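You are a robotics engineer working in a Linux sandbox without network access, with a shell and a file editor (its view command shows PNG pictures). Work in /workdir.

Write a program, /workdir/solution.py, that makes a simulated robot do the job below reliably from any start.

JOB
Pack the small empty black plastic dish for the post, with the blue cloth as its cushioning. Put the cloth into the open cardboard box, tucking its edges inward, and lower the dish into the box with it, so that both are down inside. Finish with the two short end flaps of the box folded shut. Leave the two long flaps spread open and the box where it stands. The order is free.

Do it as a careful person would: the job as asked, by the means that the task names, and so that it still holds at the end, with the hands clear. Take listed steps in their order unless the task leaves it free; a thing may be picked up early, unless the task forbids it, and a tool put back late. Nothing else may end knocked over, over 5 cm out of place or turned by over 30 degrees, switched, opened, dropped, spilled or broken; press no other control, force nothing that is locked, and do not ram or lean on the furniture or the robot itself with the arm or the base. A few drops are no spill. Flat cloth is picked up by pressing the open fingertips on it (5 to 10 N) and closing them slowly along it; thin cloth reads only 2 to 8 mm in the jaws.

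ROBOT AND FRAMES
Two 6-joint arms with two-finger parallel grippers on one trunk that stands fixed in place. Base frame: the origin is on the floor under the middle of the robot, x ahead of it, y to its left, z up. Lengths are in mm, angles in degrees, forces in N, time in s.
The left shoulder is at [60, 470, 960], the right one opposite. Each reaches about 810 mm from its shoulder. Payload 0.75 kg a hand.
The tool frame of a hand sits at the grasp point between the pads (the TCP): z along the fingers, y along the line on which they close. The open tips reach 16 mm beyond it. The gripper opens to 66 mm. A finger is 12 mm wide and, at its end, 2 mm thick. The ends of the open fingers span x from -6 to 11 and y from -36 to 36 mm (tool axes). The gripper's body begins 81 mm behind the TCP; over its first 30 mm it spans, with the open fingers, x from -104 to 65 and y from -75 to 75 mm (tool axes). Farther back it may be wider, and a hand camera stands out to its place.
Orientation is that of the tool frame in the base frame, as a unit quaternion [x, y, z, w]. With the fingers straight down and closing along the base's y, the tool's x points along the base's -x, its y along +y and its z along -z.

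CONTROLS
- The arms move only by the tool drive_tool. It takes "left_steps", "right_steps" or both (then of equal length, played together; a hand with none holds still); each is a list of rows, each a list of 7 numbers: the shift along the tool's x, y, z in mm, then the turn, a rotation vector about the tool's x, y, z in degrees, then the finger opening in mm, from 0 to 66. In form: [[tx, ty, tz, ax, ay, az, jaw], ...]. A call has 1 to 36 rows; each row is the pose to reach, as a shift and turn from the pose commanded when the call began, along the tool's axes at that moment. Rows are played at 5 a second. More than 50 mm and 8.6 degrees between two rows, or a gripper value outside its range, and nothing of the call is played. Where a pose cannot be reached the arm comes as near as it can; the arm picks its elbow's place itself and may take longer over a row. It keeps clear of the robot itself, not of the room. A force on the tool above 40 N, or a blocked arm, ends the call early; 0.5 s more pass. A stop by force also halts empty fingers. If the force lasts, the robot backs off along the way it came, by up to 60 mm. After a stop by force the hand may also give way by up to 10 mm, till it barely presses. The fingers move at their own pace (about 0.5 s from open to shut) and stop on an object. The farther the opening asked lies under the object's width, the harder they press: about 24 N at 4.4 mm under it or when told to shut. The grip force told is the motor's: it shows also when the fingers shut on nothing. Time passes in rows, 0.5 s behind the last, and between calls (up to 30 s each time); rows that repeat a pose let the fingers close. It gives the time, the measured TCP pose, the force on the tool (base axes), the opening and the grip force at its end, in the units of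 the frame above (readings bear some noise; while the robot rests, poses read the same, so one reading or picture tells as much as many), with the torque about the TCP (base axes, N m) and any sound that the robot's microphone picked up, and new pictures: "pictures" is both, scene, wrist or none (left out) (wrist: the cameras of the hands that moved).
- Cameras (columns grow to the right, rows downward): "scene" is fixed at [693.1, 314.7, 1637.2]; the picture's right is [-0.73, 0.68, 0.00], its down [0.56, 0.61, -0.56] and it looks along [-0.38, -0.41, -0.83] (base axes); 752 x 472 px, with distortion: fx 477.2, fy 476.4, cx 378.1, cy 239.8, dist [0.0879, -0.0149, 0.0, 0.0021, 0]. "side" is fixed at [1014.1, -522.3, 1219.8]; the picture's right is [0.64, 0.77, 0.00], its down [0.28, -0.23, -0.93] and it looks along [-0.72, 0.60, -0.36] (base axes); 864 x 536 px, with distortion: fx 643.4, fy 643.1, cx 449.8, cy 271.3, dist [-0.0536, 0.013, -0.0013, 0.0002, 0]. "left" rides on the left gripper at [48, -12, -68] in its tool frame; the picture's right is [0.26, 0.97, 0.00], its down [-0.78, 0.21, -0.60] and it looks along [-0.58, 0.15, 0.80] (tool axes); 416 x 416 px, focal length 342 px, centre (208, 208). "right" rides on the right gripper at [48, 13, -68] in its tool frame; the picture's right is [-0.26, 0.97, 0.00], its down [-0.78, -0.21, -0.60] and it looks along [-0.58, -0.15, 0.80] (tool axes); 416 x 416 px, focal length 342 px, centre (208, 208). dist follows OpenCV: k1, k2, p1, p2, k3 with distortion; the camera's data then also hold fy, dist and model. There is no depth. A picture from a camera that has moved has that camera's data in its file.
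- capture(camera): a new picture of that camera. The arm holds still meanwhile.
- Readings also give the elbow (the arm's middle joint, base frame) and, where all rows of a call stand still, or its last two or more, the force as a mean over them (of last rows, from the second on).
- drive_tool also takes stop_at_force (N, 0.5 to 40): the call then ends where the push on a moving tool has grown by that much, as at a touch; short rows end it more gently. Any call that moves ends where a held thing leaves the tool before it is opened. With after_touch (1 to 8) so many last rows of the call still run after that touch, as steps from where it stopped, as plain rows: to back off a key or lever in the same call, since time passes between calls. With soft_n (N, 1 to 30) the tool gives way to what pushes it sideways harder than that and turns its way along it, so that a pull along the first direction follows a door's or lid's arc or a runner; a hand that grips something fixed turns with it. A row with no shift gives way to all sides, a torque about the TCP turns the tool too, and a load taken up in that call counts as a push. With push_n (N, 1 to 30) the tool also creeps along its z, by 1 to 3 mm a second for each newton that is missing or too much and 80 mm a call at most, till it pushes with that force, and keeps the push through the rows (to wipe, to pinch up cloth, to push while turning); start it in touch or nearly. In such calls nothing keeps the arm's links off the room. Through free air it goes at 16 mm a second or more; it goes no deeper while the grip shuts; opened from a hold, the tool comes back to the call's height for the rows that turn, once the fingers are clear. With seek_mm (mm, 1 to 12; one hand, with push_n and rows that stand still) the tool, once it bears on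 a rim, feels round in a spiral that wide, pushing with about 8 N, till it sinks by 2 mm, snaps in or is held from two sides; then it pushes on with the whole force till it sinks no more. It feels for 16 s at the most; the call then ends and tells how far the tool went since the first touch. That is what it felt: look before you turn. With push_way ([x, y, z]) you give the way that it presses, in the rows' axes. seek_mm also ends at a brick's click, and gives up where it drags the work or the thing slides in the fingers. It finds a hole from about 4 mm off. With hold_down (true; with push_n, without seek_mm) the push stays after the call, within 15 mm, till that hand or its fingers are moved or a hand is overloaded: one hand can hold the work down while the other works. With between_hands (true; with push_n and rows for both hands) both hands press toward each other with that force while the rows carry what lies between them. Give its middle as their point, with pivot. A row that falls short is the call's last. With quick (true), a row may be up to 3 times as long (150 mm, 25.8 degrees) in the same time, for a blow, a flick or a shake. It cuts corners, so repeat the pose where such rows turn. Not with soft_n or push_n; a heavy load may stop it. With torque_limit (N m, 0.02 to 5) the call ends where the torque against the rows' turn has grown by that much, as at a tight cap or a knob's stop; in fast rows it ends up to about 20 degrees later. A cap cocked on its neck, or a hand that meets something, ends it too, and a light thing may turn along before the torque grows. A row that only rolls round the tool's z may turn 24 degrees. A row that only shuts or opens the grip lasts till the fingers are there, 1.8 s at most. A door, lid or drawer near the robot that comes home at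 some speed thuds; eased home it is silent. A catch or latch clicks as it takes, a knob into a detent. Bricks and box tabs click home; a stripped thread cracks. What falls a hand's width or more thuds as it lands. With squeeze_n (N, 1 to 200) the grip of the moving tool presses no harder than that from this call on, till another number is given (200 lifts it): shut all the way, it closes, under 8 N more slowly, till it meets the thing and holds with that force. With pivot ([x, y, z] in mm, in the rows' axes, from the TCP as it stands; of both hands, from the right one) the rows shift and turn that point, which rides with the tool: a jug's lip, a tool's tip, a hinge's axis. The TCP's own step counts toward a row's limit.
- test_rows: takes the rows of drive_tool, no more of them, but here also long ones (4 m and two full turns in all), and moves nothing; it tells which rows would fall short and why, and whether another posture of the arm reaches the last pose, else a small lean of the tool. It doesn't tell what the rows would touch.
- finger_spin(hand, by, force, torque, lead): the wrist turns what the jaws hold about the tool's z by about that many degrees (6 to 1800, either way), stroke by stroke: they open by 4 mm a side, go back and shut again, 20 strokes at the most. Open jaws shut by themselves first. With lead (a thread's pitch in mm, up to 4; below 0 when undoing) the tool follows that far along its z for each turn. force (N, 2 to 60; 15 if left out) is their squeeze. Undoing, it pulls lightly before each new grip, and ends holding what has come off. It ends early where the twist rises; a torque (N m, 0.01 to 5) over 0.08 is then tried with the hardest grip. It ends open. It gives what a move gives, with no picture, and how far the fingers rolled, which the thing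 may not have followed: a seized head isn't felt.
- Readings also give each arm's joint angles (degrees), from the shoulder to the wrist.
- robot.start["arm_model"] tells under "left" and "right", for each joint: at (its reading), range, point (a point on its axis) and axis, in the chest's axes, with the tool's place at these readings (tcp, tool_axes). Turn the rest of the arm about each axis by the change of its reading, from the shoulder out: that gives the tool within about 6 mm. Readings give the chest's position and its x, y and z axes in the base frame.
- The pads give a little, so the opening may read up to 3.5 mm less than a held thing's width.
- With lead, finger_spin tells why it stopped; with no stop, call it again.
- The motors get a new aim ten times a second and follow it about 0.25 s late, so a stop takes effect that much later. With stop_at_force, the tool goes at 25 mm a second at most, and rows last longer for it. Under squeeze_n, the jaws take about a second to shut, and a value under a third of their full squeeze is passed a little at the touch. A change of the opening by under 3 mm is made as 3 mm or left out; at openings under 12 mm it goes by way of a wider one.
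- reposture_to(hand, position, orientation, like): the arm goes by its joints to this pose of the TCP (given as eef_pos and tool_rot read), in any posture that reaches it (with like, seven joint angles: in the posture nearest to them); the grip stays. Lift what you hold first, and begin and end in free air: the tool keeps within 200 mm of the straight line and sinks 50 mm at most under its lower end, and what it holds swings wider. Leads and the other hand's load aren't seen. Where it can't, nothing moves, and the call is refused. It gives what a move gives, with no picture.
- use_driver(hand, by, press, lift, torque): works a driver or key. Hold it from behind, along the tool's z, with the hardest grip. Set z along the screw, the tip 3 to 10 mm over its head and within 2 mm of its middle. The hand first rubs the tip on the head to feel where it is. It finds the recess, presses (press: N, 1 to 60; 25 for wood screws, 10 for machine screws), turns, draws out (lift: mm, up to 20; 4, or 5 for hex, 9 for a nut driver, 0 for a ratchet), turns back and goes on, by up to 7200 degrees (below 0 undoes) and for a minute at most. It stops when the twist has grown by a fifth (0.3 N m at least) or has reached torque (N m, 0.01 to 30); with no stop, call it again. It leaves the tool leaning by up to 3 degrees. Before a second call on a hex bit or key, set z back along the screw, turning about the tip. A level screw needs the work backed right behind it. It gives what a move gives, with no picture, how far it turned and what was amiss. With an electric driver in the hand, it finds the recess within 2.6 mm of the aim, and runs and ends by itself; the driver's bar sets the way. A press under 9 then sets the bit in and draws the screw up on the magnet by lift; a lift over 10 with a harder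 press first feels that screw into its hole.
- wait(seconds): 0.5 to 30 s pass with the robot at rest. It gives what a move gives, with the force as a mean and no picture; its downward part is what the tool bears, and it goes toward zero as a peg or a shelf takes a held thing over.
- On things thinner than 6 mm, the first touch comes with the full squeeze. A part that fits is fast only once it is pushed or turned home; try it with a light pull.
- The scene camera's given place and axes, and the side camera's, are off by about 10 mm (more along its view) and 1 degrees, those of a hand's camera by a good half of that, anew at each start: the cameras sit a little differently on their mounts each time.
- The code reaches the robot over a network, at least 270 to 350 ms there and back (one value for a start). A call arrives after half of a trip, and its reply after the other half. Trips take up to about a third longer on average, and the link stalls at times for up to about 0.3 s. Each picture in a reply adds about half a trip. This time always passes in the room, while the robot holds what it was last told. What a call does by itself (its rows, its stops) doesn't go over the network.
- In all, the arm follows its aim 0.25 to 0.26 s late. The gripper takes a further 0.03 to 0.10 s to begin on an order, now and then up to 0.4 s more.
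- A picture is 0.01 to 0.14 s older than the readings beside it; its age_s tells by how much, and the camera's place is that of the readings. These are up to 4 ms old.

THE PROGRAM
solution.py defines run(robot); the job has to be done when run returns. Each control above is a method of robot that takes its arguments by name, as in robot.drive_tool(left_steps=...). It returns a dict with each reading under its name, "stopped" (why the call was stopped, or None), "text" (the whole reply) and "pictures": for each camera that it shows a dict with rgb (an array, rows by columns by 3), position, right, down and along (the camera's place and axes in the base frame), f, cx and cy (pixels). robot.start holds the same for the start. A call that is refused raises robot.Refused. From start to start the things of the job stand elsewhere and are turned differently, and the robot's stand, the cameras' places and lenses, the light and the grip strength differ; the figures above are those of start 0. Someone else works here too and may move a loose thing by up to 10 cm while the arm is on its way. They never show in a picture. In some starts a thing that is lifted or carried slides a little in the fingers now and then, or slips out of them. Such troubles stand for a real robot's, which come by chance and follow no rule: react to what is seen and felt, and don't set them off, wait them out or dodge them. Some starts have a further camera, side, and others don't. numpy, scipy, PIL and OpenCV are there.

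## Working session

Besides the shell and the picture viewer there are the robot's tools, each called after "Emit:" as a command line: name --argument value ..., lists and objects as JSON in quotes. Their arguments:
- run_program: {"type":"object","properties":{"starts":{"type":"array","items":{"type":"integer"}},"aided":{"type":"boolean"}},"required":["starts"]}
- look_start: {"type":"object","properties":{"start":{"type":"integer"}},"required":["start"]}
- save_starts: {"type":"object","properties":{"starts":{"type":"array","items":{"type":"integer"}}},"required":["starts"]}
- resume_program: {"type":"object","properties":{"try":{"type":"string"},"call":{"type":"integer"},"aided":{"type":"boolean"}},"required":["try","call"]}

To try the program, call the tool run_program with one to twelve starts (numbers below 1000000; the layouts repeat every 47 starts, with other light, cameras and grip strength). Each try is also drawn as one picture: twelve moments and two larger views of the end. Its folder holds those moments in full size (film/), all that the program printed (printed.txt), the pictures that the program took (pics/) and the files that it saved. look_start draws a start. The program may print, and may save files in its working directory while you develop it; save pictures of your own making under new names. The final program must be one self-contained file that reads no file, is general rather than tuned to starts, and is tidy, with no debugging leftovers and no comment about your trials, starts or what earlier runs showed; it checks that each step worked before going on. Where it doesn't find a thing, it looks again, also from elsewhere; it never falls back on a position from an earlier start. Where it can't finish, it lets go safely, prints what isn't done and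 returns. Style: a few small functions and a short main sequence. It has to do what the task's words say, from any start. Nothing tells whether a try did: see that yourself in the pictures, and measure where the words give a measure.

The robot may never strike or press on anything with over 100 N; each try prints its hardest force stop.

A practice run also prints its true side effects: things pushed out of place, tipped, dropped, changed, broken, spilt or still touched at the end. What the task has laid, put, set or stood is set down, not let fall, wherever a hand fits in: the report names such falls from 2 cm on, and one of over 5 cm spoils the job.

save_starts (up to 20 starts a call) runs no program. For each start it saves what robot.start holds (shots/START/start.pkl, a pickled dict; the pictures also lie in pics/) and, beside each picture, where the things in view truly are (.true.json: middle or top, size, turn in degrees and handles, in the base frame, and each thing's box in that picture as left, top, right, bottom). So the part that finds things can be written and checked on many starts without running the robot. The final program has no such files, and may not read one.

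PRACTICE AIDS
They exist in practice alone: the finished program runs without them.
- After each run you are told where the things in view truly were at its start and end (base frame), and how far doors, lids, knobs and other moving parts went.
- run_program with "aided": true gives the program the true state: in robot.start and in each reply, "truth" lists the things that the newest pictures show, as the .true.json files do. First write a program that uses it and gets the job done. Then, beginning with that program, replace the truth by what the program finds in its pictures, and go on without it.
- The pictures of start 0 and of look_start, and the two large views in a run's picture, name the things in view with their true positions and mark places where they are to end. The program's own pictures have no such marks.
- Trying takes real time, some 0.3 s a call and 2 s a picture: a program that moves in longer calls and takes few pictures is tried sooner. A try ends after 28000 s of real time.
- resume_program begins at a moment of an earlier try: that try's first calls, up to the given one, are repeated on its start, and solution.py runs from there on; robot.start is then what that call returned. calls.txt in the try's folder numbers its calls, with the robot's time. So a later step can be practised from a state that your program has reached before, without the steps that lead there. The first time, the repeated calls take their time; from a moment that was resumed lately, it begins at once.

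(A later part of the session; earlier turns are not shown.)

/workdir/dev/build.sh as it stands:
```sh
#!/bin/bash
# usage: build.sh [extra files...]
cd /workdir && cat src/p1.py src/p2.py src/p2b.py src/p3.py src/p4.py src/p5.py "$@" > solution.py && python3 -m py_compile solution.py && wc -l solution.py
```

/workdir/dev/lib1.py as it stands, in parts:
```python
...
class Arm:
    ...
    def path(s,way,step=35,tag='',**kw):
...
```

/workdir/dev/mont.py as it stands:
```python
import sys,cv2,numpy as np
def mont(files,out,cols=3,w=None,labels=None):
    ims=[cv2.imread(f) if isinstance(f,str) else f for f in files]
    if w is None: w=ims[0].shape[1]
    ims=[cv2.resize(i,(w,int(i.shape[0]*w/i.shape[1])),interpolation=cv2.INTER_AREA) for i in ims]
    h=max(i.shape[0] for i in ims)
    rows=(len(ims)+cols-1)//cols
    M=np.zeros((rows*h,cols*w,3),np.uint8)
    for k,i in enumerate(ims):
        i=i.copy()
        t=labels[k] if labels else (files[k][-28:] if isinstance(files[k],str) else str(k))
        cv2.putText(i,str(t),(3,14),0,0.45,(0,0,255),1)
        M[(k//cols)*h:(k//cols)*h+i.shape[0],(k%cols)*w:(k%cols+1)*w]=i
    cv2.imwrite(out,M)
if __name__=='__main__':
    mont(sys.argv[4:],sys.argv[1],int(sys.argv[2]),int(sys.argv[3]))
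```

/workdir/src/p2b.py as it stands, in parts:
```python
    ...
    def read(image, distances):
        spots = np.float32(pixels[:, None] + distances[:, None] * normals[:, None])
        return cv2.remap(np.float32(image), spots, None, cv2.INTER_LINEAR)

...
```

```bash
cd /workdir; python3 - <<'E'
import glob,re,numpy as np
r=[]
for d in sorted(glob.glob('runs/02[1-59]_*')):
    m=re.findall(r"TRUE box \[([-\d.]+), ([-\d.]+), [-\d.]+\] ([-\d.]+)",open(d+'/printed.txt').read())
    if m: a=np.array(m,float); e=a[-1]-a[0]; r.append((np.hypot(*e[:2]),abs((e[2]+180)%360-180)))
print(len(r),np.percentile(r,[50,75,90,95,100],axis=0).round(1).tolist())
E
grep -v '^\s*$' runs/029_start75/printed.txt | sed -n '/^#50/,$p' | grep -v "match\|TEXT\|flap [01]" | cut -c1-135
```

```text
68 [[7.8, 2.0], [12.0, 4.0], [18.5, 7.0], [20.8, 8.0], [34.0, 15.0]]
#50 r cross<travel t=131/634 at=[ 230. -146. 1070.] err=[-1.  -0.4  2.9] F=[  0.  -2. -10.] jaw=65.9/0.1 
   fit 051_right at=[ 336.1 -150.9] yaw=60.3 error=[-0.3  0.6  7. ] mount=[-8.8  5.   6.2] [0.98, 0.59, 0.48, 0.37, 0.43] share=0.98 
      TRUE box [331.0, -153.0, 804.0] 61.0 0 flaps [-30.1, -30.1, -80.0, -80.0] ('dish', [324.0, -158.0, 810.0], '[-7.8  3.7 49. ]', 0.
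   plan right {'astride': '[ 277. -255.  879.] 0', 'turned': '[ 297. -220.  871.] 41'}
#52 r cross<travel t=136/640 at=[ 277. -255.  933.] err=[-2.8 -2.2  0.5] F=[1. 2. 8.] jaw=65.9/0.0 
#53 r move<turn_flap t=137/642 at=[ 277. -255.  879.] err=[0.9 0.4 0.2] F=[2. 2. 7.] jaw=65.9/0.1 
#54 r move<turn_flap t=140/653 at=[ 286. -239.  879.] err=[3.7 2.3 1.3] F=[-10. -11.   1.] jaw=1.7/33.0 
#55 r move<turn_flap t=143/685 at=[ 297. -220.  871.] err=[4.9 2.6 1.8] F=[ -9. -14.   4.] jaw=1.9/33.7 
#56 r grip<turn_flap t=144/695 at=[ 297. -220.  871.] err=[4.1 3.1 0.9] F=[-4. -7.  2.] jaw=19.9/0.0 
#57 r move<turn_flap t=146/697 at=[ 314. -190.  919.] err=[ 1.5  1.8 -1.5] F=[-12. -16.  -2.] jaw=19.9/0.0 
#58 r cross<travel t=148/701 at=[ 296. -221.  938.] err=[ 0.9 -0.5 -0.5] F=[ 9. 14.  2.] jaw=0.0/26.0 
#59 r move<press_flap t=151/705 at=[ 303. -209.  866.] err=[0.4 1.6 0.7] F=[-7. -9.  3.] jaw=0.0/25.9 
#60 r press<press_flap t=154/715 at=[ 303. -209.  866.] err=[ 2.4  4.4 -0.2] F=[-3. -4. 13.] jaw=0.0/25.6 
#61 r cross<travel t=156/722 at=[ 303. -209.  934.] err=[-3.  -1.7 -8.3] F=[ 4.  7. -6.] jaw=0.0/25.9 
#62 r cross<travel t=158/725 at=[ 228. -144. 1073.] err=[1.2 2.1 4.4] F=[ -5. -14. -10.] jaw=65.9/0.0 
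   fit 063_right at=[ 349.  -142.8] yaw=53.4 error=[-3.3  1.7  5.7] mount=[-8.8  5.   6.2] [0.93, 0.91, 0.52, 0.41, 0.86] share=0.93 
      TRUE box [340.0, -149.0, 804.0] 55.0 0 flaps [90.0, -30.2, -80.0, -80.0] ('dish', [335.0, -155.0, 810.0], '[-7.8  0.7 49. ]', -1.
   plan right {'astride': '[417. -44. 879.] 14', 'turned': '[393. -76. 870.] 43'}
#64 r cross<travel t=162/732 at=[ 311.  -27. 1076.] err=[ 1.4 -1.4 -2.2] F=[-13. -25. -14.] jaw=65.9/0.1 
   fit 065_right at=[ 341.1 -139.9] yaw=52.6 error=[-3.1  1.7  5.2] mount=[-8.8  5.   6.2] [0.93, 0.68, 0.69, 0.39, 0.45] share=0.93 
      TRUE box [340.0, -149.0, 804.0] 55.0 0 flaps [90.0, -30.2, -80.0, -80.0] ('dish', [335.0, -155.0, 810.0], '[-7.8  0.7 49. ]', -1.
   plan right {'astride': '[410. -43. 879.] 13', 'turned': '[386. -74. 871.] 43'}
#66 r cross<travel t=170/744 at=[408. -45. 936.] err=[ 0.5 -2.5  0.6] F=[3. 7. 6.] jaw=65.9/0.0 
#67 r move<turn_flap t=172/746 at=[410. -43. 882.] err=[ 0.8 -1.4 -1.7] F=[3. 5. 6.] jaw=65.9/0.2 
#68 r move<turn_flap t=175/756 at=[398. -58. 882.] err=[-0.2  0.4 -1.8] F=[14. 20.  0.] jaw=1.7/32.4 
#69 r move<turn_flap t=178/784 at=[385. -81. 874.] err=[-0.1  0.8  0.8] F=[ 7. 13.  1.] jaw=1.7/33.3 
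#70 r grip<turn_flap t=179/792 at=[385. -81. 874.] err=[-1.   0.4  0.3] F=[ 6.  9. -7.] jaw=19.8/0.0 
#71 r move<turn_flap t=181/794 at=[ 364. -109.  922.] err=[ 0.2  2.2 -0.8] F=[ 8. 11. -6.] jaw=19.8/0.1 
#72 r cross<travel t=184/798 at=[386. -81. 941.] err=[-0.3  0.7 -2.6] F=[-12. -19.  -4.] jaw=0.0/23.8 
#73 r move<press_flap t=187/802 at=[377. -92. 869.] err=[-0.4 -0.7  1.5] F=[ 4. 10. 10.] jaw=0.0/23.6 
#74 r press<press_flap t=190/806 at=[377. -92. 869.] err=[-0.3 -0.5  1.3] F=[ 7. 13. 11.] jaw=0.0/23.7 
#75 r cross<travel t=191/810 at=[377. -92. 937.] err=[-1.9 -2.7 -5. ] F=[-2. -5. -8.] jaw=0.0/23.6 
#76 r cross<travel t=198/818 at=[ 301.  -31. 1076.] err=[2.4 1.5 2.9] F=[-10. -24. -14.] jaw=65.9/0.2 
   fit 077_right at=[ 344.9 -162.8] yaw=44.1 error=[-5.4  0.6  5.9] mount=[-8.8  5.   6.2] [0.95, 0.58, 0.95, 0.21, 0.95] share=0.95 
      TRUE box [346.0, -168.0, 804.0] 46.0 0 flaps [90.0, 90.0, -80.0, -80.0] ('dish', [340.0, -172.0, 811.0], '[-7.   1.5 50. ]', -1.0
#78 r cross<travel t=204/826 at=[ 280. -410. 1095.] err=[ 0.1 -1.  -0.7] F=[10.  5.  8.] jaw=65.9/0.1 
Packed.
```

```bash
cd /workdir; dev/build.sh; grep -c "truth\|pickle\|imwrite\|_Spy" solution.py; awk 'length>120{print FILENAME":"FNR": "length}' solution.py; tail -12 solution.py; cp solution.py dev/clean_030.py; ls runs | tail -3
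```

```text
1075 solution.py
0
            bench.clear_hands()
    return False


def run(robot):
    bench = Bench(robot)
    to_do = [("putting the cloth into the box", pack_cloth), ("lowering the dish into the box", pack_dish),
             ("folding the short flaps shut", fold_flaps)]
    while to_do and persist(bench, to_do[0][1]):
        del to_do[0]
    bench.clear_hands()
    print("Not done: " + ", ".join(name for name, _ in to_do) if to_do else "Packed.")
029_start68
029_start73
029_start75
```

Emit:
run_program --starts '[212,213,214,215,216,217,218,219,220,221,222,223]'

```text
start 212: the program ran to its end; ended at 211 s after 75 calls; force stops 0; side effects: none; picture: runs/030_start212/film.png
truly, at the start (base frame, mm): wiping cloth middle [682.0, 129.0, 764.0], its own corners [[536.0, 253.0, 764.0], [556.0, -7.0, 765.0], [818.0, 9.0, 764.0], [799.0, 269.0, 765.0]], 100% lying open; box top [472.0, 23.0, 767.0], turned 87.0 degrees; small plastic tub middle [583.0, 354.0, 780.0], turned -73.0 degrees; left box flap middle [465.0, -93.0, 870.0], turned to -30.0 degrees (shut 90.0, open -12.0); right box flap middle [479.0, 139.0, 870.0], turned to -30.0 degrees (shut 90.0, open -12.0); rear box flap middle [390.0, 28.0, 854.0], turned to -80.0 degrees (shut 90.0, open -12.0); open cardboard box middle [472.0, 23.0, 804.0], turned 87.0 degrees; front box flap middle [554.0, 18.0, 854.0], turned to -80.0 degrees (shut 90.0, open -12.0)
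truly, at the end (base frame, mm): wiping cloth middle [457.0, 40.0, 786.0], its own corners [[424.0, 100.0, 774.0], [493.0, -15.0, 770.0], [519.0, -50.0, 770.0], [520.0, 105.0, 781.0]], 27% lying open; small plastic tub middle [483.0, 21.0, 808.0], turned 178.0 degrees; left box flap middle [466.0, -52.0, 849.0], turned to 89.3 degrees (shut 90.0, open -12.0); right box flap middle [476.0, 95.0, 848.0], turned to 90.0 degrees (shut 90.0, open -12.0)
truly, parts that move: left box flap turns from 90 (shut) to -12 (open) degrees: -30 at the start, -30.1 to 90 on the way, 89.3 at the end; right box flap turns from 90 (shut) to -12 (open) degrees: -30 at the start, -30.1 to 90 on the way, 90 at the end; rear box flap turns from 90 (shut) to -12 (open) degrees: -80 at the start, -80 to -80 on the way, -80 at the end; front box flap turns from 90 (shut) to -12 (open) degrees: -80 at the start, -80 to -80 on the way, -80 at the end
Packed.

start 213: the program ran to its end; ended at 204 s after 81 calls; force stops 0; side effects: none; picture: runs/030_start213/film.png
truly, at the start (base frame, mm): wiping cloth middle [608.0, -143.0, 764.0], its own corners [[593.0, 47.0, 764.0], [424.0, -150.0, 765.0], [620.0, -324.0, 764.0], [790.0, -127.0, 765.0]], 100% lying open; box top [367.0, -42.0, 767.0], turned 34.0 degrees; small plastic tub middle [580.0, 192.0, 780.0], turned -101.0 degrees; left box flap middle [270.0, -106.0, 870.0], turned to -30.0 degrees (shut 90.0, open -12.0); right box flap middle [464.0, 22.0, 870.0], turned to -30.0 degrees (shut 90.0, open -12.0); front box flap middle [412.0, -110.0, 854.0], turned to -80.0 degrees (shut 90.0, open -12.0); rear box flap middle [322.0, 27.0, 854.0], turned to -80.0 degrees (shut 90.0, open -12.0);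 open cardboard box middle [367.0, -42.0, 804.0], turned 34.0 degrees
truly, at the end (base frame, mm): wiping cloth middle [358.0, -55.0, 783.0], its own corners [[351.0, 1.0, 770.0], [273.0, -76.0, 770.0], [264.0, -76.0, 772.0], [420.0, -69.0, 770.0]], 31% lying open; box top [364.0, -50.0, 767.0], turned 32.0 degrees; small plastic tub middle [356.0, -55.0, 809.0], turned 120.0 degrees; left box flap middle [301.0, -89.0, 848.0], turned to 90.0 degrees (shut 90.0, open -12.0); right box flap middle [427.0, -11.0, 848.0], turned to 90.0 degrees (shut 90.0, open -12.0); front box flap middle [408.0, -119.0, 854.0], turned to -80.0 degrees (shut 90.0, open -12.0)
truly, parts that move: left box flap turns from 90 (shut) to -12 (open) degrees: -30 at the start, -30.1 to 90 on the way, 90 at the end; right box flap turns from 90 (shut) to -12 (open) degrees: -30 at the start, -30.1 to 90 on the way, 90 at the end; front box flap turns from 90 (shut) to -12 (open) degrees: -80 at the start, -80 to -80 on the way, -80 at the end; rear box flap turns from 90 (shut) to -12 (open) degrees: -80 at the start, -80 to -80 on the way, -80 at the end
Packed.

start 214: the program ran to its end; ended at 203 s after 76 calls; force stops 0; side effects: none; picture: runs/030_start214/film.png
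truly, at the start (base frame, mm): wiping cloth middle [608.0, -214.0, 764.0], its own corners [[593.0, -24.0, 764.0], [424.0, -221.0, 765.0], [620.0, -395.0, 764.0], [790.0, -198.0, 765.0]], 100% lying open; box top [374.0, -111.0, 767.0], turned -150.0 degrees; small plastic tub middle [561.0, 58.0, 780.0], turned -39.0 degrees; left box flap middle [474.0, -53.0, 870.0], turned to -30.0 degrees (shut 90.0, open -12.0); right box flap middle [274.0, -169.0, 870.0], turned to -30.0 degrees (shut 90.0, open -12.0); front box flap middle [333.0, -40.0, 854.0], turned to -80.0 degrees (shut 90.0, open -12.0); rear box flap middle [415.0, -182.0, 854.0], turned to -80.0 degrees (shut 90.0, open -12.0); open cardboard box middle [374.0, -111.0, 804.0], turned -150.0 degrees
truly, at the end (base frame, mm): wiping cloth middle [370.0, -107.0, 783.0], its own corners [[334.0, -197.0, 770.0], [426.0, -62.0, 769.0], [437.0, -36.0, 770.0], [298.0, -137.0, 770.0]], 29% lying open; box top [369.0, -111.0, 767.0], turned -146.0 degrees; small plastic tub middle [358.0, -105.0, 819.0], turned -52.0 degrees; left box flap middle [430.0, -69.0, 848.0], turned to 90.0 degrees (shut 90.0, open -12.0); right box flap middle [307.0, -152.0, 848.0], turned to 90.0 degrees (shut 90.0, open -12.0); rear box flap middle [414.0, -179.0, 854.0], turned to -80.0 degrees (shut 90.0, open -12.0); open cardboard box middle [369.0, -111.0, 804.0], turned -146.0 degrees; front box flap middle [323.0, -43.0, 854.0], turned to -80.0 degrees (shut 90.0, open -12.0)
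truly, parts that move: left box flap turns from 90 (shut) to -12 (open) degrees: -30 at the start, -30.1 to 90 on the way, 90 at the end; right box flap turns from 90 (shut) to -12 (open) degrees: -30 at the start, -30.1 to 90 on the way, 90 at the end; front box flap turns from 90 (shut) to -12 (open) degrees: -80 at the start, -80 to -80 on the way, -80 at the end; rear box flap turns from 90 (shut) to -12 (open) degrees: -80 at the start, -80 to -80 on the way, -80 at the end
Packed.

start 215: the program ran to its end; ended at 194 s after 76 calls; force stops 0; side effects: none; picture: runs/030_start215/film.png
truly, at the start (base frame, mm): wiping cloth middle [608.0, -214.0, 764.0], its own corners [[593.0, -24.0, 764.0], [424.0, -221.0, 765.0], [620.0, -395.0, 764.0], [790.0, -198.0, 765.0]], 100% lying open; box top [410.0, -49.0, 767.0], turned 137.0 degrees; small plastic tub middle [539.0, 48.0, 780.0], turned 51.0 degrees; left box flap middle [494.0, -129.0, 870.0], turned to -30.0 degrees (shut 90.0, open -12.0); right box flap middle [326.0, 30.0, 870.0], turned to -30.0 degrees (shut 90.0, open -12.0); rear box flap middle [354.0, -109.0, 854.0], turned to -80.0 degrees (shut 90.0, open -12.0); front box flap middle [466.0, 10.0, 854.0], turned to -80.0 degrees (shut 90.0, open -12.0); open cardboard box middle [410.0, -49.0, 804.0], turned 137.0 degrees
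truly, at the end (base frame, mm): wiping cloth middle [415.0, -65.0, 782.0], its own corners [[482.0, -133.0, 778.0], [372.0, 8.0, 770.0], [334.0, -29.0, 770.0], [422.0, -73.0, 769.0]], 29% lying open; small plastic tub middle [420.0, -54.0, 812.0], turned 43.0 degrees; left box flap middle [464.0, -118.0, 848.0], turned to 90.0 degrees (shut 90.0, open -12.0); right box flap middle [368.0, -5.0, 848.0], turned to 90.0 degrees (shut 90.0, open -12.0); rear box flap middle [354.0, -115.0, 854.0], turned to -80.0 degrees (shut 90.0, open -12.0)
truly, parts that move: left box flap turns from 90 (shut) to -12 (open) degrees: -30 at the start, -30.1 to 90 on the way, 90 at the end; right box flap turns from 90 (shut) to -12 (open) degrees: -30 at the start, -30.2 to 90 on the way, 90 at the end; rear box flap turns from 90 (shut) to -12 (open) degrees: -80 at the start, -80 to -80 on the way, -80 at the end; front box flap turns from 90 (shut) to -12 (open) degrees: -80 at the start, -80 to -80 on the way, -80 at the end
Packed.

start 216: the program ran to its end; ended at 199 s after 77 calls; force stops 0; side effects: none; picture: runs/030_start216/film.png
truly, at the start (base frame, mm): wiping cloth middle [573.0, -250.0, 764.0], its own corners [[558.0, -59.0, 764.0], [388.0, -256.0, 765.0], [585.0, -430.0, 764.0], [755.0, -234.0, 765.0]], 100% lying open; box top [331.0, -153.0, 767.0], turned 61.0 degrees; small plastic tub middle [508.0, 43.0, 780.0], turned 47.0 degrees; left box flap middle [275.0, -254.0, 870.0], turned to -30.0 degrees (shut 90.0, open -12.0); right box flap middle [387.0, -52.0, 870.0], turned to -30.0 degrees (shut 90.0, open -12.0); rear box flap middle [259.0, -113.0, 854.0], turned to -80.0 degrees (shut 90.0, open -12.0);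 front box flap middle [402.0, -193.0, 854.0], turned to -80.0 degrees (shut 90.0, open -12.0); open cardboard box middle [331.0, -153.0, 804.0], turned 61.0 degrees
truly, at the end (base frame, mm): wiping cloth middle [350.0, -160.0, 785.0], its own corners [[294.0, -252.0, 777.0], [310.0, -171.0, 769.0], [408.0, -115.0, 770.0], [380.0, -117.0, 770.0]], 28% lying open; box top [346.0, -167.0, 767.0], turned 47.0 degrees; small plastic tub middle [332.0, -172.0, 814.0], turned 142.0 degrees; left box flap middle [296.0, -221.0, 848.0], turned to 90.0 degrees (shut 90.0, open -12.0); right box flap middle [397.0, -113.0, 848.0], turned to 90.0 degrees (shut 90.0, open -12.0); front box flap middle [406.0, -222.0, 854.0], turned to -80.0 degrees (shut 90.0, open -12.0); rear box flap middle [286.0, -111.0, 854.0], turned to -80.0 degrees (shut 90.0, open -12.0); open cardboard box middle [346.0, -167.0, 804.0], turned 47.0 degrees
truly, parts that move: left box flap turns from 90 (shut) to -12 (open) degrees: -30 at the start, -30.1 to 90 on the way, 90 at the end; right box flap turns from 90 (shut) to -12 (open) degrees: -30 at the start, -30.3 to 90 on the way, 90 at the end; rear box flap turns from 90 (shut) to -12 (open) degrees: -80 at the start, -80 to -80 on the way, -80 at the end; front box flap turns from 90 (shut) to -12 (open) degrees: -80 at the start, -80 to -80 on the way, -80 at the end
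Packed.

start 217: the program ran to its end; ended at 200 s after 79 calls; force stops 0; side effects: none; picture: runs/030_start217/film.png
truly, at the start (base frame, mm): wiping cloth middle [608.0, -144.0, 764.0], its own corners [[593.0, 47.0, 764.0], [424.0, -150.0, 765.0], [620.0, -324.0, 764.0], [790.0, -128.0, 765.0]], 100% lying open; box top [419.0, -13.0, 767.0], turned 41.0 degrees; small plastic tub middle [585.0, 140.0, 780.0], turned -24.0 degrees; left box flap middle [331.0, -88.0, 870.0], turned to -30.0 degrees (shut 90.0, open -12.0); right box flap middle [507.0, 62.0, 870.0], turned to -30.0 degrees (shut 90.0, open -12.0); rear box flap middle [365.0, 50.0, 854.0], turned to -80.0 degrees (shut 90.0, open -12.0); front box flap middle [472.0, -75.0, 854.0], turned to -80.0 degrees (shut 90.0, open -12.0); open cardboard box middle [419.0, -13.0, 804.0], turned 41.0 degrees
truly, at the end (base frame, mm): wiping cloth middle [408.0, -29.0, 786.0], its own corners [[376.0, -28.0, 780.0], [314.0, -33.0, 773.0], [327.0, -37.0, 770.0], [500.0, -19.0, 776.0]], 28% lying open; box top [415.0, -20.0, 767.0], turned 39.0 degrees; small plastic tub middle [395.0, -20.0, 820.0], turned -52.0 degrees; left box flap middle [357.0, -66.0, 848.0], turned to 90.0 degrees (shut 90.0, open -12.0); right box flap middle [473.0, 27.0, 848.0], turned to 90.0 degrees (shut 90.0, open -12.0); rear box flap middle [364.0, 44.0, 854.0], turned to -80.0 degrees (shut 90.0, open -12.0); front box flap middle [466.0, -83.0, 854.0], turned to -80.0 degrees (shut 90.0, open -12.0)
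truly, parts that move: left box flap turns from 90 (shut) to -12 (open) degrees: -30 at the start, -30.1 to 90 on the way, 90 at the end; right box flap turns from 90 (shut) to -12 (open) degrees: -30 at the start, -30.2 to 90 on the way, 90 at the end; rear box flap turns from 90 (shut) to -12 (open) degrees: -80 at the start, -80 to -80 on the way, -80 at the end; front box flap turns from 90 (shut) to -12 (open) degrees: -80 at the start, -80 to -80 on the way, -80 at the end
Packed.

start 218: the program ran to its end; ended at 197 s after 81 calls; force stops 0; side effects: none; picture: runs/030_start218/film.png
truly, at the start (base frame, mm): wiping cloth middle [573.0, -179.0, 764.0], its own corners [[558.0, 12.0, 764.0], [388.0, -186.0, 765.0], [585.0, -360.0, 764.0], [755.0, -163.0, 765.0]], 100% lying open; box top [395.0, -6.0, 767.0], turned -137.0 degrees; small plastic tub middle [505.0, 160.0, 780.0], turned 149.0 degrees; left box flap middle [480.0, 72.0, 870.0], turned to -30.0 degrees (shut 90.0, open -12.0); right box flap middle [310.0, -85.0, 870.0], turned to -30.0 degrees (shut 90.0, open -12.0); front box flap middle [340.0, 54.0, 854.0], turned to -80.0 degrees (shut 90.0, open -12.0); rear box flap middle [451.0, -67.0, 854.0], turned to -80.0 degrees (shut 90.0, open -12.0); open cardboard box middle [395.0, -6.0, 804.0], turned -137.0 degrees
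truly, at the end (base frame, mm): wiping cloth middle [375.0, -35.0, 783.0], its own corners [[401.0, 46.0, 772.0], [293.0, -43.0, 770.0], [306.0, -56.0, 771.0], [447.0, -42.0, 770.0]], 31% lying open; box top [391.0, -21.0, 767.0], turned -143.0 degrees; small plastic tub middle [378.0, -25.0, 809.0], turned 125.0 degrees; left box flap middle [450.0, 23.0, 848.0], turned to 90.0 degrees (shut 90.0, open -12.0); right box flap middle [331.0, -65.0, 848.0], turned to 90.0 degrees (shut 90.0, open -12.0); rear box flap middle [440.0, -87.0, 854.0], turned to -80.0 degrees (shut 90.0, open -12.0); front box flap middle [342.0, 45.0, 854.0], turned to -80.0 degrees (shut 90.0, open -12.0)
truly, parts that move: left box flap turns from 90 (shut) to -12 (open) degrees: -30 at the start, -30.7 to 90 on the way, 90 at the end; right box flap turns from 90 (shut) to -12 (open) degrees: -30 at the start, -30.1 to 90 on the way, 90 at the end; front box flap turns from 90 (shut) to -12 (open) degrees: -80 at the start, -80 to -80 on the way, -80 at the end; rear box flap turns from 90 (shut) to -12 (open) degrees: -80 at the start, -80 to -80 on the way, -80 at the end
Packed.

start 219: the program ran to its end; ended at 306 s after 103 calls; force stops 0; side effects: none; picture: runs/030_start219/film.png
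truly, at the start (base frame, mm): wiping cloth middle [608.0, -214.0, 764.0], its own corners [[593.0, -24.0, 764.0], [424.0, -221.0, 765.0], [620.0, -395.0, 764.0], [790.0, -198.0, 765.0]], 100% lying open; box top [424.0, -49.0, 767.0], turned -118.0 degrees; small plastic tub middle [577.0, 57.0, 780.0], turned -143.0 degrees; left box flap middle [478.0, 54.0, 870.0], turned to -30.0 degrees (shut 90.0, open -12.0); right box flap middle [369.0, -151.0, 870.0], turned to -30.0 degrees (shut 90.0, open -12.0); front box flap middle [351.0, -10.0, 854.0], turned to -80.0 degrees (shut 90.0, open -12.0); open cardboard box middle [424.0, -49.0, 804.0], turned -118.0 degrees; rear box flap middle [496.0, -87.0, 854.0], turned to -80.0 degrees (shut 90.0, open -12.0)
truly, at the end (base frame, mm): wiping cloth middle [415.0, -82.0, 783.0], its own corners [[395.0, -16.0, 771.0], [340.0, -146.0, 775.0], [372.0, -161.0, 772.0], [430.0, -50.0, 770.0]], 31% lying open; box top [416.0, -73.0, 767.0], turned -116.0 degrees; small plastic tub middle [429.0, -62.0, 804.0], turned -36.0 degrees; left box flap middle [448.0, -7.0, 848.0], turned to 90.0 degrees (shut 90.0, open -12.0); right box flap middle [384.0, -140.0, 848.0], turned to 90.0 degrees (shut 90.0, open -12.0); rear box flap middle [490.0, -109.0, 854.0], turned to -80.0 degrees (shut 90.0, open -12.0); front box flap middle [342.0, -38.0, 854.0], turned to -80.0 degrees (shut 90.0, open -12.0)
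truly, parts that move: left box flap turns from 90 (shut) to -12 (open) degrees: -30 at the start, -60.8 to 90 on the way, 90 at the end; right box flap turns from 90 (shut) to -12 (open) degrees: -30 at the start, -30.1 to 90 on the way, 90 at the end; front box flap turns from 90 (shut) to -12 (open) degrees: -80 at the start, -80 to -80 on the way, -80 at the end; rear box flap turns from 90 (shut) to -12 (open) degrees: -80 at the start, -80 to -80 on the way, -80 at the end
Trouble: the flap is not in the fingers
Trouble: the flap is not in the fingers
Packed.

start 220: the program ran to its end; ended at 190 s after 73 calls; force stops 0; side effects: none; picture: runs/030_start220/film.png
truly, at the start (base frame, mm): wiping cloth middle [573.0, -320.0, 764.0], its own corners [[558.0, -130.0, 764.0], [388.0, -327.0, 765.0], [585.0, -501.0, 764.0], [755.0, -304.0, 765.0]], 100% lying open; box top [376.0, -144.0, 767.0], turned 35.0 degrees; small plastic tub middle [620.0, -66.0, 780.0], turned 8.0 degrees; left box flap middle [281.0, -211.0, 870.0], turned to -30.0 degrees (shut 90.0, open -12.0); right box flap middle [471.0, -78.0, 870.0], turned to -30.0 degrees (shut 90.0, open -12.0); rear box flap middle [329.0, -77.0, 854.0], turned to -80.0 degrees (shut 90.0, open -12.0); front box flap middle [423.0, -211.0, 854.0], turned to -80.0 degrees (shut 90.0, open -12.0); open cardboard box middle [376.0, -144.0, 804.0], turned 35.0 degrees
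truly, at the end (base frame, mm): wiping cloth middle [382.0, -150.0, 786.0], its own corners [[316.0, -162.0, 770.0], [340.0, -180.0, 770.0], [465.0, -121.0, 770.0], [435.0, -130.0, 770.0]], 26% lying open; box top [386.0, -146.0, 767.0], turned 27.0 degrees; small plastic tub middle [368.0, -152.0, 822.0], turned 118.0 degrees; left box flap middle [320.0, -180.0, 848.0], turned to 90.0 degrees (shut 90.0, open -12.0); right box flap middle [452.0, -112.0, 848.0], turned to 90.0 degrees (shut 90.0, open -12.0); front box flap middle [424.0, -219.0, 854.0], turned to -80.0 degrees (shut 90.0, open -12.0); open cardboard box middle [386.0, -146.0, 804.0], turned 27.0 degrees; rear box flap middle [349.0, -73.0, 854.0], turned to -80.0 degrees (shut 90.0, open -12.0)
truly, parts that move: left box flap turns from 90 (shut) to -12 (open) degrees: -30 at the start, -30.1 to 90 on the way, 90 at the end; right box flap turns from 90 (shut) to -12 (open) degrees: -30 at the start, -30.2 to 90 on the way, 90 at the end; rear box flap turns from 90 (shut) to -12 (open) degrees: -80 at the start, -80 to -80 on the way, -80 at the end; front box flap turns from 90 (shut) to -12 (open) degrees: -80 at the start, -80 to -80 on the way, -80 at the end
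Packed.

start 221: the program ran to its end; ended at 201 s after 81 calls; force stops 0; side effects: none; picture: runs/030_start221/film.png
truly, at the start (base frame, mm): wiping cloth middle [608.0, -144.0, 764.0], its own corners [[593.0, 47.0, 764.0], [424.0, -150.0, 765.0], [620.0, -324.0, 764.0], [790.0, -128.0, 765.0]], 100% lying open; box top [356.0, -15.0, 767.0], turned 41.0 degrees; small plastic tub middle [564.0, 199.0, 780.0], turned 137.0 degrees; left box flap middle [269.0, -91.0, 870.0], turned to -30.0 degrees (shut 90.0, open -12.0); right box flap middle [443.0, 62.0, 870.0], turned to -30.0 degrees (shut 90.0, open -12.0); rear box flap middle [302.0, 47.0, 854.0], turned to -80.0 degrees (shut 90.0, open -12.0); front box flap middle [410.0, -76.0, 854.0], turned to -80.0 degrees (shut 90.0, open -12.0); open cardboard box middle [356.0, -15.0, 804.0], turned 41.0 degrees
truly, at the end (base frame, mm): wiping cloth middle [344.0, -32.0, 783.0], its own corners [[368.0, 60.0, 772.0], [272.0, -78.0, 774.0], [283.0, -91.0, 778.0], [420.0, -30.0, 770.0]], 29% lying open; box top [353.0, -21.0, 767.0], turned 42.0 degrees; small plastic tub middle [348.0, -29.0, 815.0], turned 122.0 degrees; left box flap middle [297.0, -70.0, 849.0], turned to 89.0 degrees (shut 90.0, open -12.0); right box flap middle [408.0, 28.0, 848.0], turned to 90.0 degrees (shut 90.0, open -12.0); front box flap middle [407.0, -82.0, 854.0], turned to -80.0 degrees (shut 90.0, open -12.0); rear box flap middle [298.0, 40.0, 854.0], turned to -80.0 degrees (shut 90.0, open -12.0)
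truly, parts that move: left box flap turns from 90 (shut) to -12 (open) degrees: -30 at the start, -30.1 to 90 on the way, 89 at the end; right box flap turns from 90 (shut) to -12 (open) degrees: -30 at the start, -30.2 to 90 on the way, 90 at the end; rear box flap turns from 90 (shut) to -12 (open) degrees: -80 at the start, -80 to -80 on the way, -80 at the end; front box flap turns from 90 (shut) to -12 (open) degrees: -80 at the start, -80 to -80 on the way, -80 at the end
Packed.

start 222: the program ran to its end; ended at 212 s after 76 calls; force stops 0; side effects: none; picture: runs/030_start222/film.png
truly, at the start (base frame, mm): wiping cloth middle [573.0, -179.0, 764.0], its own corners [[558.0, 12.0, 764.0], [388.0, -185.0, 765.0], [585.0, -360.0, 764.0], [755.0, -163.0, 765.0]], 100% lying open; box top [331.0, -64.0, 767.0], turned 25.0 degrees; small plastic tub middle [620.0, 76.0, 780.0], turned -33.0 degrees; left box flap middle [226.0, -113.0, 870.0], turned to -30.0 degrees (shut 90.0, open -12.0); right box flap middle [436.0, -14.0, 870.0], turned to -30.0 degrees (shut 90.0, open -12.0); front box flap middle [366.0, -138.0, 854.0], turned to -80.0 degrees (shut 90.0, open -12.0); rear box flap middle [296.0, 10.0, 854.0], turned to -80.0 degrees (shut 90.0, open -12.0); open cardboard box middle [331.0, -64.0, 804.0], turned 25.0 degrees
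truly, at the end (base frame, mm): wiping cloth middle [337.0, -67.0, 784.0], its own corners [[340.0, -79.0, 769.0], [408.0, -49.0, 769.0], [433.0, -53.0, 770.0], [275.0, -30.0, 770.0]], 29% lying open; small plastic tub middle [338.0, -79.0, 816.0], turned -68.0 degrees; left box flap middle [267.0, -90.0, 848.0], turned to 90.0 degrees (shut 90.0, open -12.0); right box flap middle [405.0, -35.0, 848.0], turned to 90.0 degrees (shut 90.0, open -12.0); front box flap middle [366.0, -138.0, 854.0], turned to -80.0 degrees (shut 90.0, open -12.0)
truly, parts that move: left box flap turns from 90 (shut) to -12 (open) degrees: -30 at the start, -30.1 to 90 on the way, 90 at the end; right box flap turns from 90 (shut) to -12 (open) degrees: -30 at the start, -30.2 to 90 on the way, 90 at the end; front box flap turns from 90 (shut) to -12 (open) degrees: -80 at the start, -80 to -80 on the way, -80 at the end; rear box flap turns from 90 (shut) to -12 (open) degrees: -80 at the start, -80 to -80 on the way, -80 at the end
Packed.

start 223: the program ran to its end; ended at 217 s after 84 calls; force stops 0; side effects: none; picture: runs/030_start223/film.png
truly, at the start (base frame, mm): wiping cloth middle [608.0, -214.0, 764.0], its own corners [[593.0, -24.0, 764.0], [424.0, -221.0, 765.0], [620.0, -395.0, 764.0], [790.0, -198.0, 765.0]], 100% lying open; box top [429.0, -21.0, 767.0], turned 47.0 degrees; small plastic tub middle [544.0, 118.0, 780.0], turned 61.0 degrees; left box flap middle [349.0, -105.0, 870.0], turned to -30.0 degrees (shut 90.0, open -12.0); right box flap middle [508.0, 63.0, 870.0], turned to -30.0 degrees (shut 90.0, open -12.0); rear box flap middle [369.0, 35.0, 854.0], turned to -80.0 degrees (shut 90.0, open -12.0);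 open cardboard box middle [429.0, -21.0, 804.0], turned 47.0 degrees; front box flap middle [488.0, -77.0, 854.0], turned to -80.0 degrees (shut 90.0, open -12.0)
truly, at the end (base frame, mm): wiping cloth middle [427.0, -29.0, 785.0], its own corners [[439.0, 34.0, 769.0], [395.0, -104.0, 770.0], [365.0, -88.0, 771.0], [496.0, -24.0, 770.0]], 30% lying open; box top [433.0, -22.0, 767.0], turned 49.0 degrees; small plastic tub middle [434.0, -14.0, 810.0], turned 142.0 degrees; left box flap middle [384.0, -77.0, 848.0], turned to 90.0 degrees (shut 90.0, open -12.0); right box flap middle [482.0, 34.0, 848.0], turned to 90.0 degrees (shut 90.0, open -12.0)
truly, parts that move: left box flap turns from 90 (shut) to -12 (open) degrees: -30 at the start, -30.1 to 90 on the way, 90 at the end; right box flap turns from 90 (shut) to -12 (open) degrees: -30 at the start, -30.2 to 90 on the way, 90 at the end; rear box flap turns from 90 (shut) to -12 (open) degrees: -80 at the start, -80 to -80 on the way, -80 at the end; front box flap turns from 90 (shut) to -12 (open) degrees: -80 at the start, -80 to -80 on the way, -80 at the end
Packed.
```

```bash
cd /workdir; cat > dev/ends.py <<'E'
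import sys,glob,cv2,numpy as np
sys.path.insert(0,'/workdir/dev'); from mont import mont
ims=[];lab=[]
for d in sorted(glob.glob('/workdir/runs/'+sys.argv[1])):
    f=sorted(x for x in glob.glob(d+'/pics/*.png') if x.endswith(('left.png','right.png')))[-1]
    ims.append(cv2.imread(f)); lab.append(d.split('start')[-1])
mont(ims,'/workdir/dev/m.png',6,260,lab)
E
python3 dev/ends.py '030_*'; sed -n '46,103p' runs/030_start219/calls.txt | awk '{printf "%s:%s ", $1, substr($4,1,3)}'; echo; ls runs/030_start219/pics | grep png | tr '\n' ' '; ls runs/030_start219/film | tr '\n' ' '
```

```text
46:dri 47:dri 48:dri 49:cap 50:dri 51:dri 52:dri 53:dri 54:dri 55:cap 56:dri 57:dri 58:dri 59:dri 60:dri 61:dri 62:dri 63:dri 64:dri 65:dri 66:dri 67:cap 68:dri 69:cap 70:dri 71:dri 72:dri 73:dri 74:dri 75:dri 76:dri 77:cap 78:dri 79:cap 80:dri 81:dri 82:dri 83:dri 84:dri 85:dri 86:dri 87:cap 88:dri 89:dri 90:cap 91:dri 92:dri 93:dri 94:dri 95:dri 96:dri 97:dri 98:dri 99:dri 100:dri 101:dri 102:cap 103:dri 
000_left.png 000_right.png 000_scene.png 000_side.png 001_scene.png 005_right.png 006_scene.png 008_right.png 011_right.png 030_right.png 032_right.png 033_scene.png 037_left.png 040_left.png 043_left.png 059_right.png 066_right.png 073_right.png 088_right.png 090_right.png 100_right.png 102_right.png 112_right.png 116_left.png 129_left.png 00_0s.png 01_11s.png 02_42s.png 03_63s.png 04_81s.png 05_104s.png 06_121s.png 07_152s.png 08_183s.png 09_228s.png 10_270s.png 11_306s.png 
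```

View /workdir/dev/m.png

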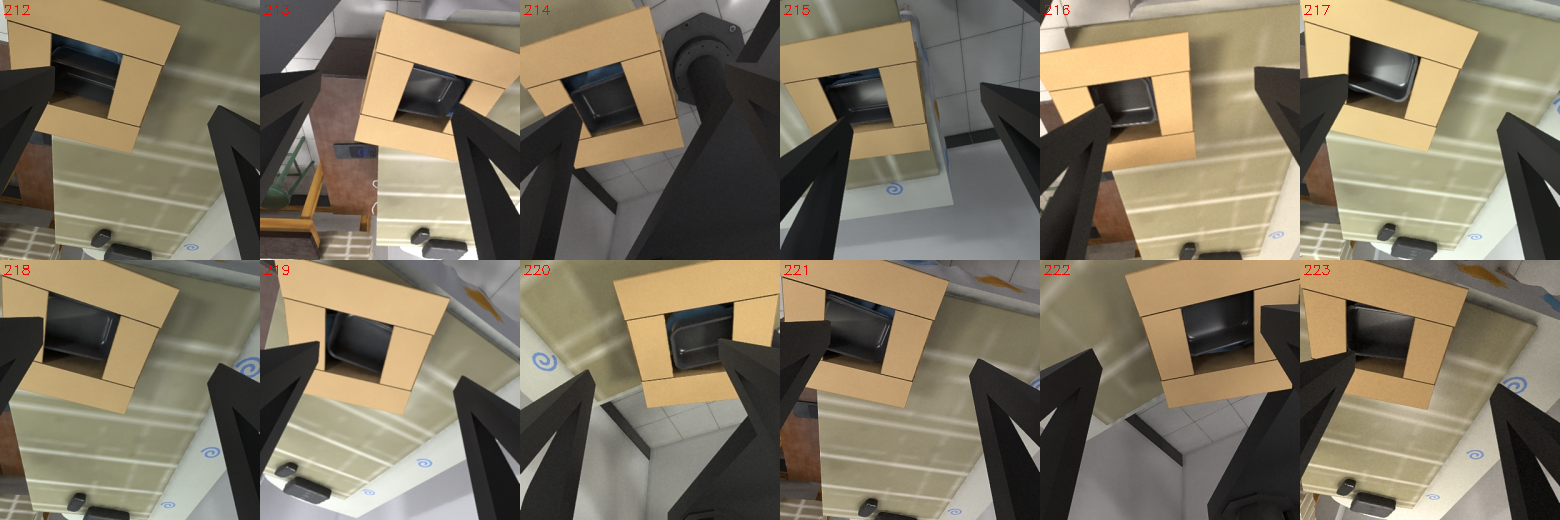

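```bash
cd /workdir; P=runs/030_start219/pics; python3 dev/mont.py dev/m.png 5 320 $P/032_right.png $P/037_left.png $P/043_left.png $P/059_right.png $P/066_right.png $P/073_right.png $P/088_right.png $P/090_right.png $P/100_right.png $P/102_right.png; sed -n '53,88p' runs/030_start219/calls.txt | awk '{printf "%s:%s:%s ", $1, $2, substr($4,1,3)}'
```

```text
53:164.5:dri 54:169.0:dri 55:169.4:cap 56:173.5:dri 57:175.2:dri 58:178.0:dri 59:180.6:dri 60:182.9:dri 61:184.6:dri 62:187.1:dri 63:189.8:dri 64:192.8:dri 65:194.6:dri 66:196.9:dri 67:197.3:cap 68:201.2:dri 69:201.6:cap 70:210.1:dri 71:211.7:dri 72:215.8:dri 73:217.4:dri 74:219.9:dri 75:227.8:dri 76:232.4:dri 77:232.8:cap 78:236.7:dri 79:237.1:cap 80:241.3:dri 81:243.0:dri 82:247.8:dri 83:249.2:dri 84:251.7:dri 85:255.2:dri 86:259.8:dri 87:260.1:cap 88:266.6:dri 
```

View /workdir/dev/m.png

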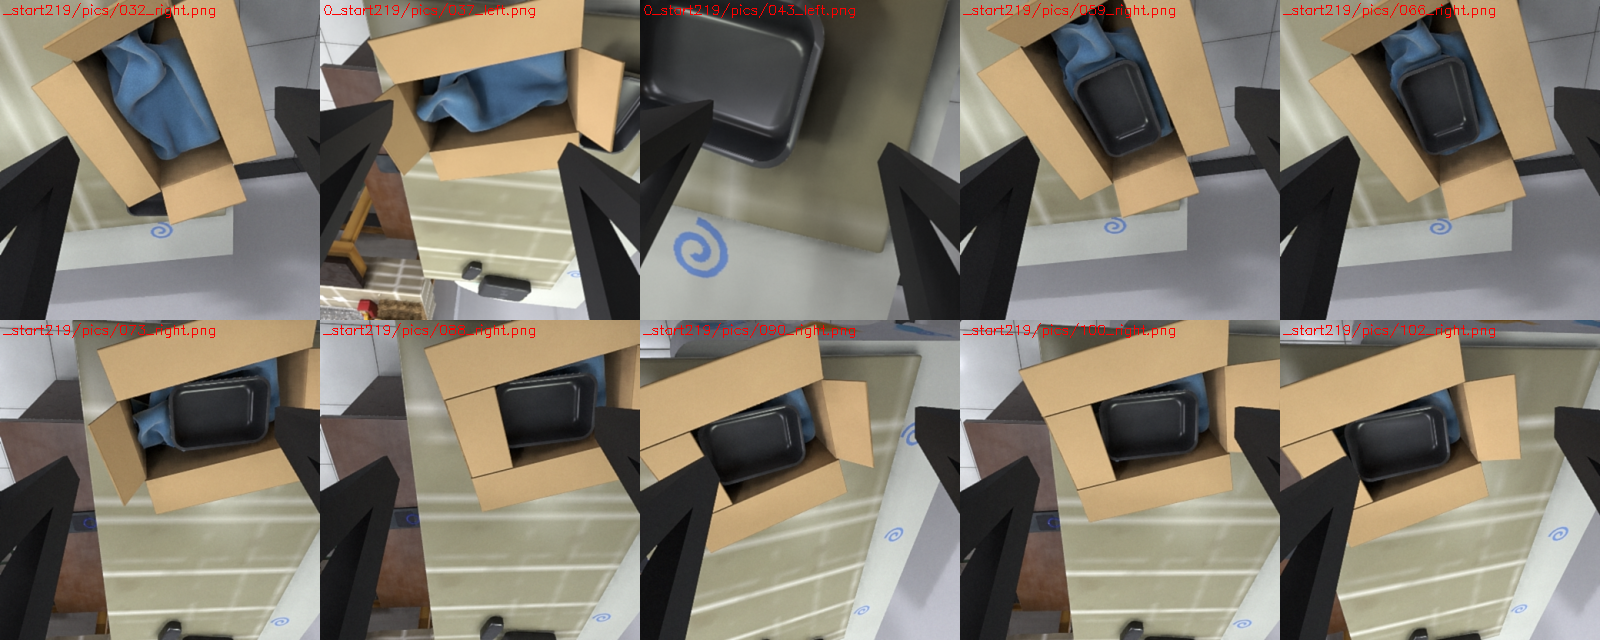

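```bash
cd /workdir; cat > dev/v10.py <<'E'

_SNAP = ("turn_flap",)
def _variant(n):
    print("start", n)
E
dev/build.sh dev/key.py dev/v10.py dev/debug.py
```

```text
1167 solution.py
```

Emit:
run_program --starts '[219]' --aided true

```text
start 219: the program ran to its end; ended at 353 s after 134 calls; force stops 0; side effects: none; picture: runs/031_start219/film.png
truly, at the start (base frame, mm): wiping cloth middle [608.0, -214.0, 764.0], its own corners [[593.0, -24.0, 764.0], [424.0, -221.0, 765.0], [620.0, -395.0, 764.0], [790.0, -198.0, 765.0]], 100% lying open; box top [424.0, -49.0, 767.0], turned -118.0 degrees; small plastic tub middle [577.0, 57.0, 780.0], turned -143.0 degrees; left box flap middle [478.0, 54.0, 870.0], turned to -30.0 degrees (shut 90.0, open -12.0); right box flap middle [369.0, -151.0, 870.0], turned to -30.0 degrees (shut 90.0, open -12.0); front box flap middle [351.0, -10.0, 854.0], turned to -80.0 degrees (shut 90.0, open -12.0); open cardboard box middle [424.0, -49.0, 804.0], turned -118.0 degrees; rear box flap middle [496.0, -87.0, 854.0], turned to -80.0 degrees (shut 90.0, open -12.0)
truly, at the end (base frame, mm): wiping cloth middle [416.0, -87.0, 785.0], its own corners [[400.0, -21.0, 770.0], [387.0, -173.0, 770.0], [370.0, -160.0, 781.0], [431.0, -55.0, 771.0]], 31% lying open; box top [416.0, -78.0, 767.0], turned -118.0 degrees; small plastic tub middle [414.0, -71.0, 810.0], turned -31.0 degrees; left box flap middle [451.0, -13.0, 848.0], turned to 90.0 degrees (shut 90.0, open -12.0); right box flap middle [381.0, -143.0, 848.0], turned to 90.0 degrees (shut 90.0, open -12.0); rear box flap middle [488.0, -117.0, 854.0], turned to -80.0 degrees (shut 90.0, open -12.0); front box flap middle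 [344.0, -40.0, 854.0], turned to -80.0 degrees (shut 90.0, open -12.0)
truly, parts that move: left box flap turns from 90 (shut) to -12 (open) degrees: -30 at the start, -80 to 90 on the way, 90 at the end; right box flap turns from 90 (shut) to -12 (open) degrees: -30 at the start, -30.1 to 90 on the way, 90 at the end; front box flap turns from 90 (shut) to -12 (open) degrees: -80 at the start, -80 to -80 on the way, -80 at the end; rear box flap turns from 90 (shut) to -12 (open) degrees: -80 at the start, -80 to -80 on the way, -80 at the end
```

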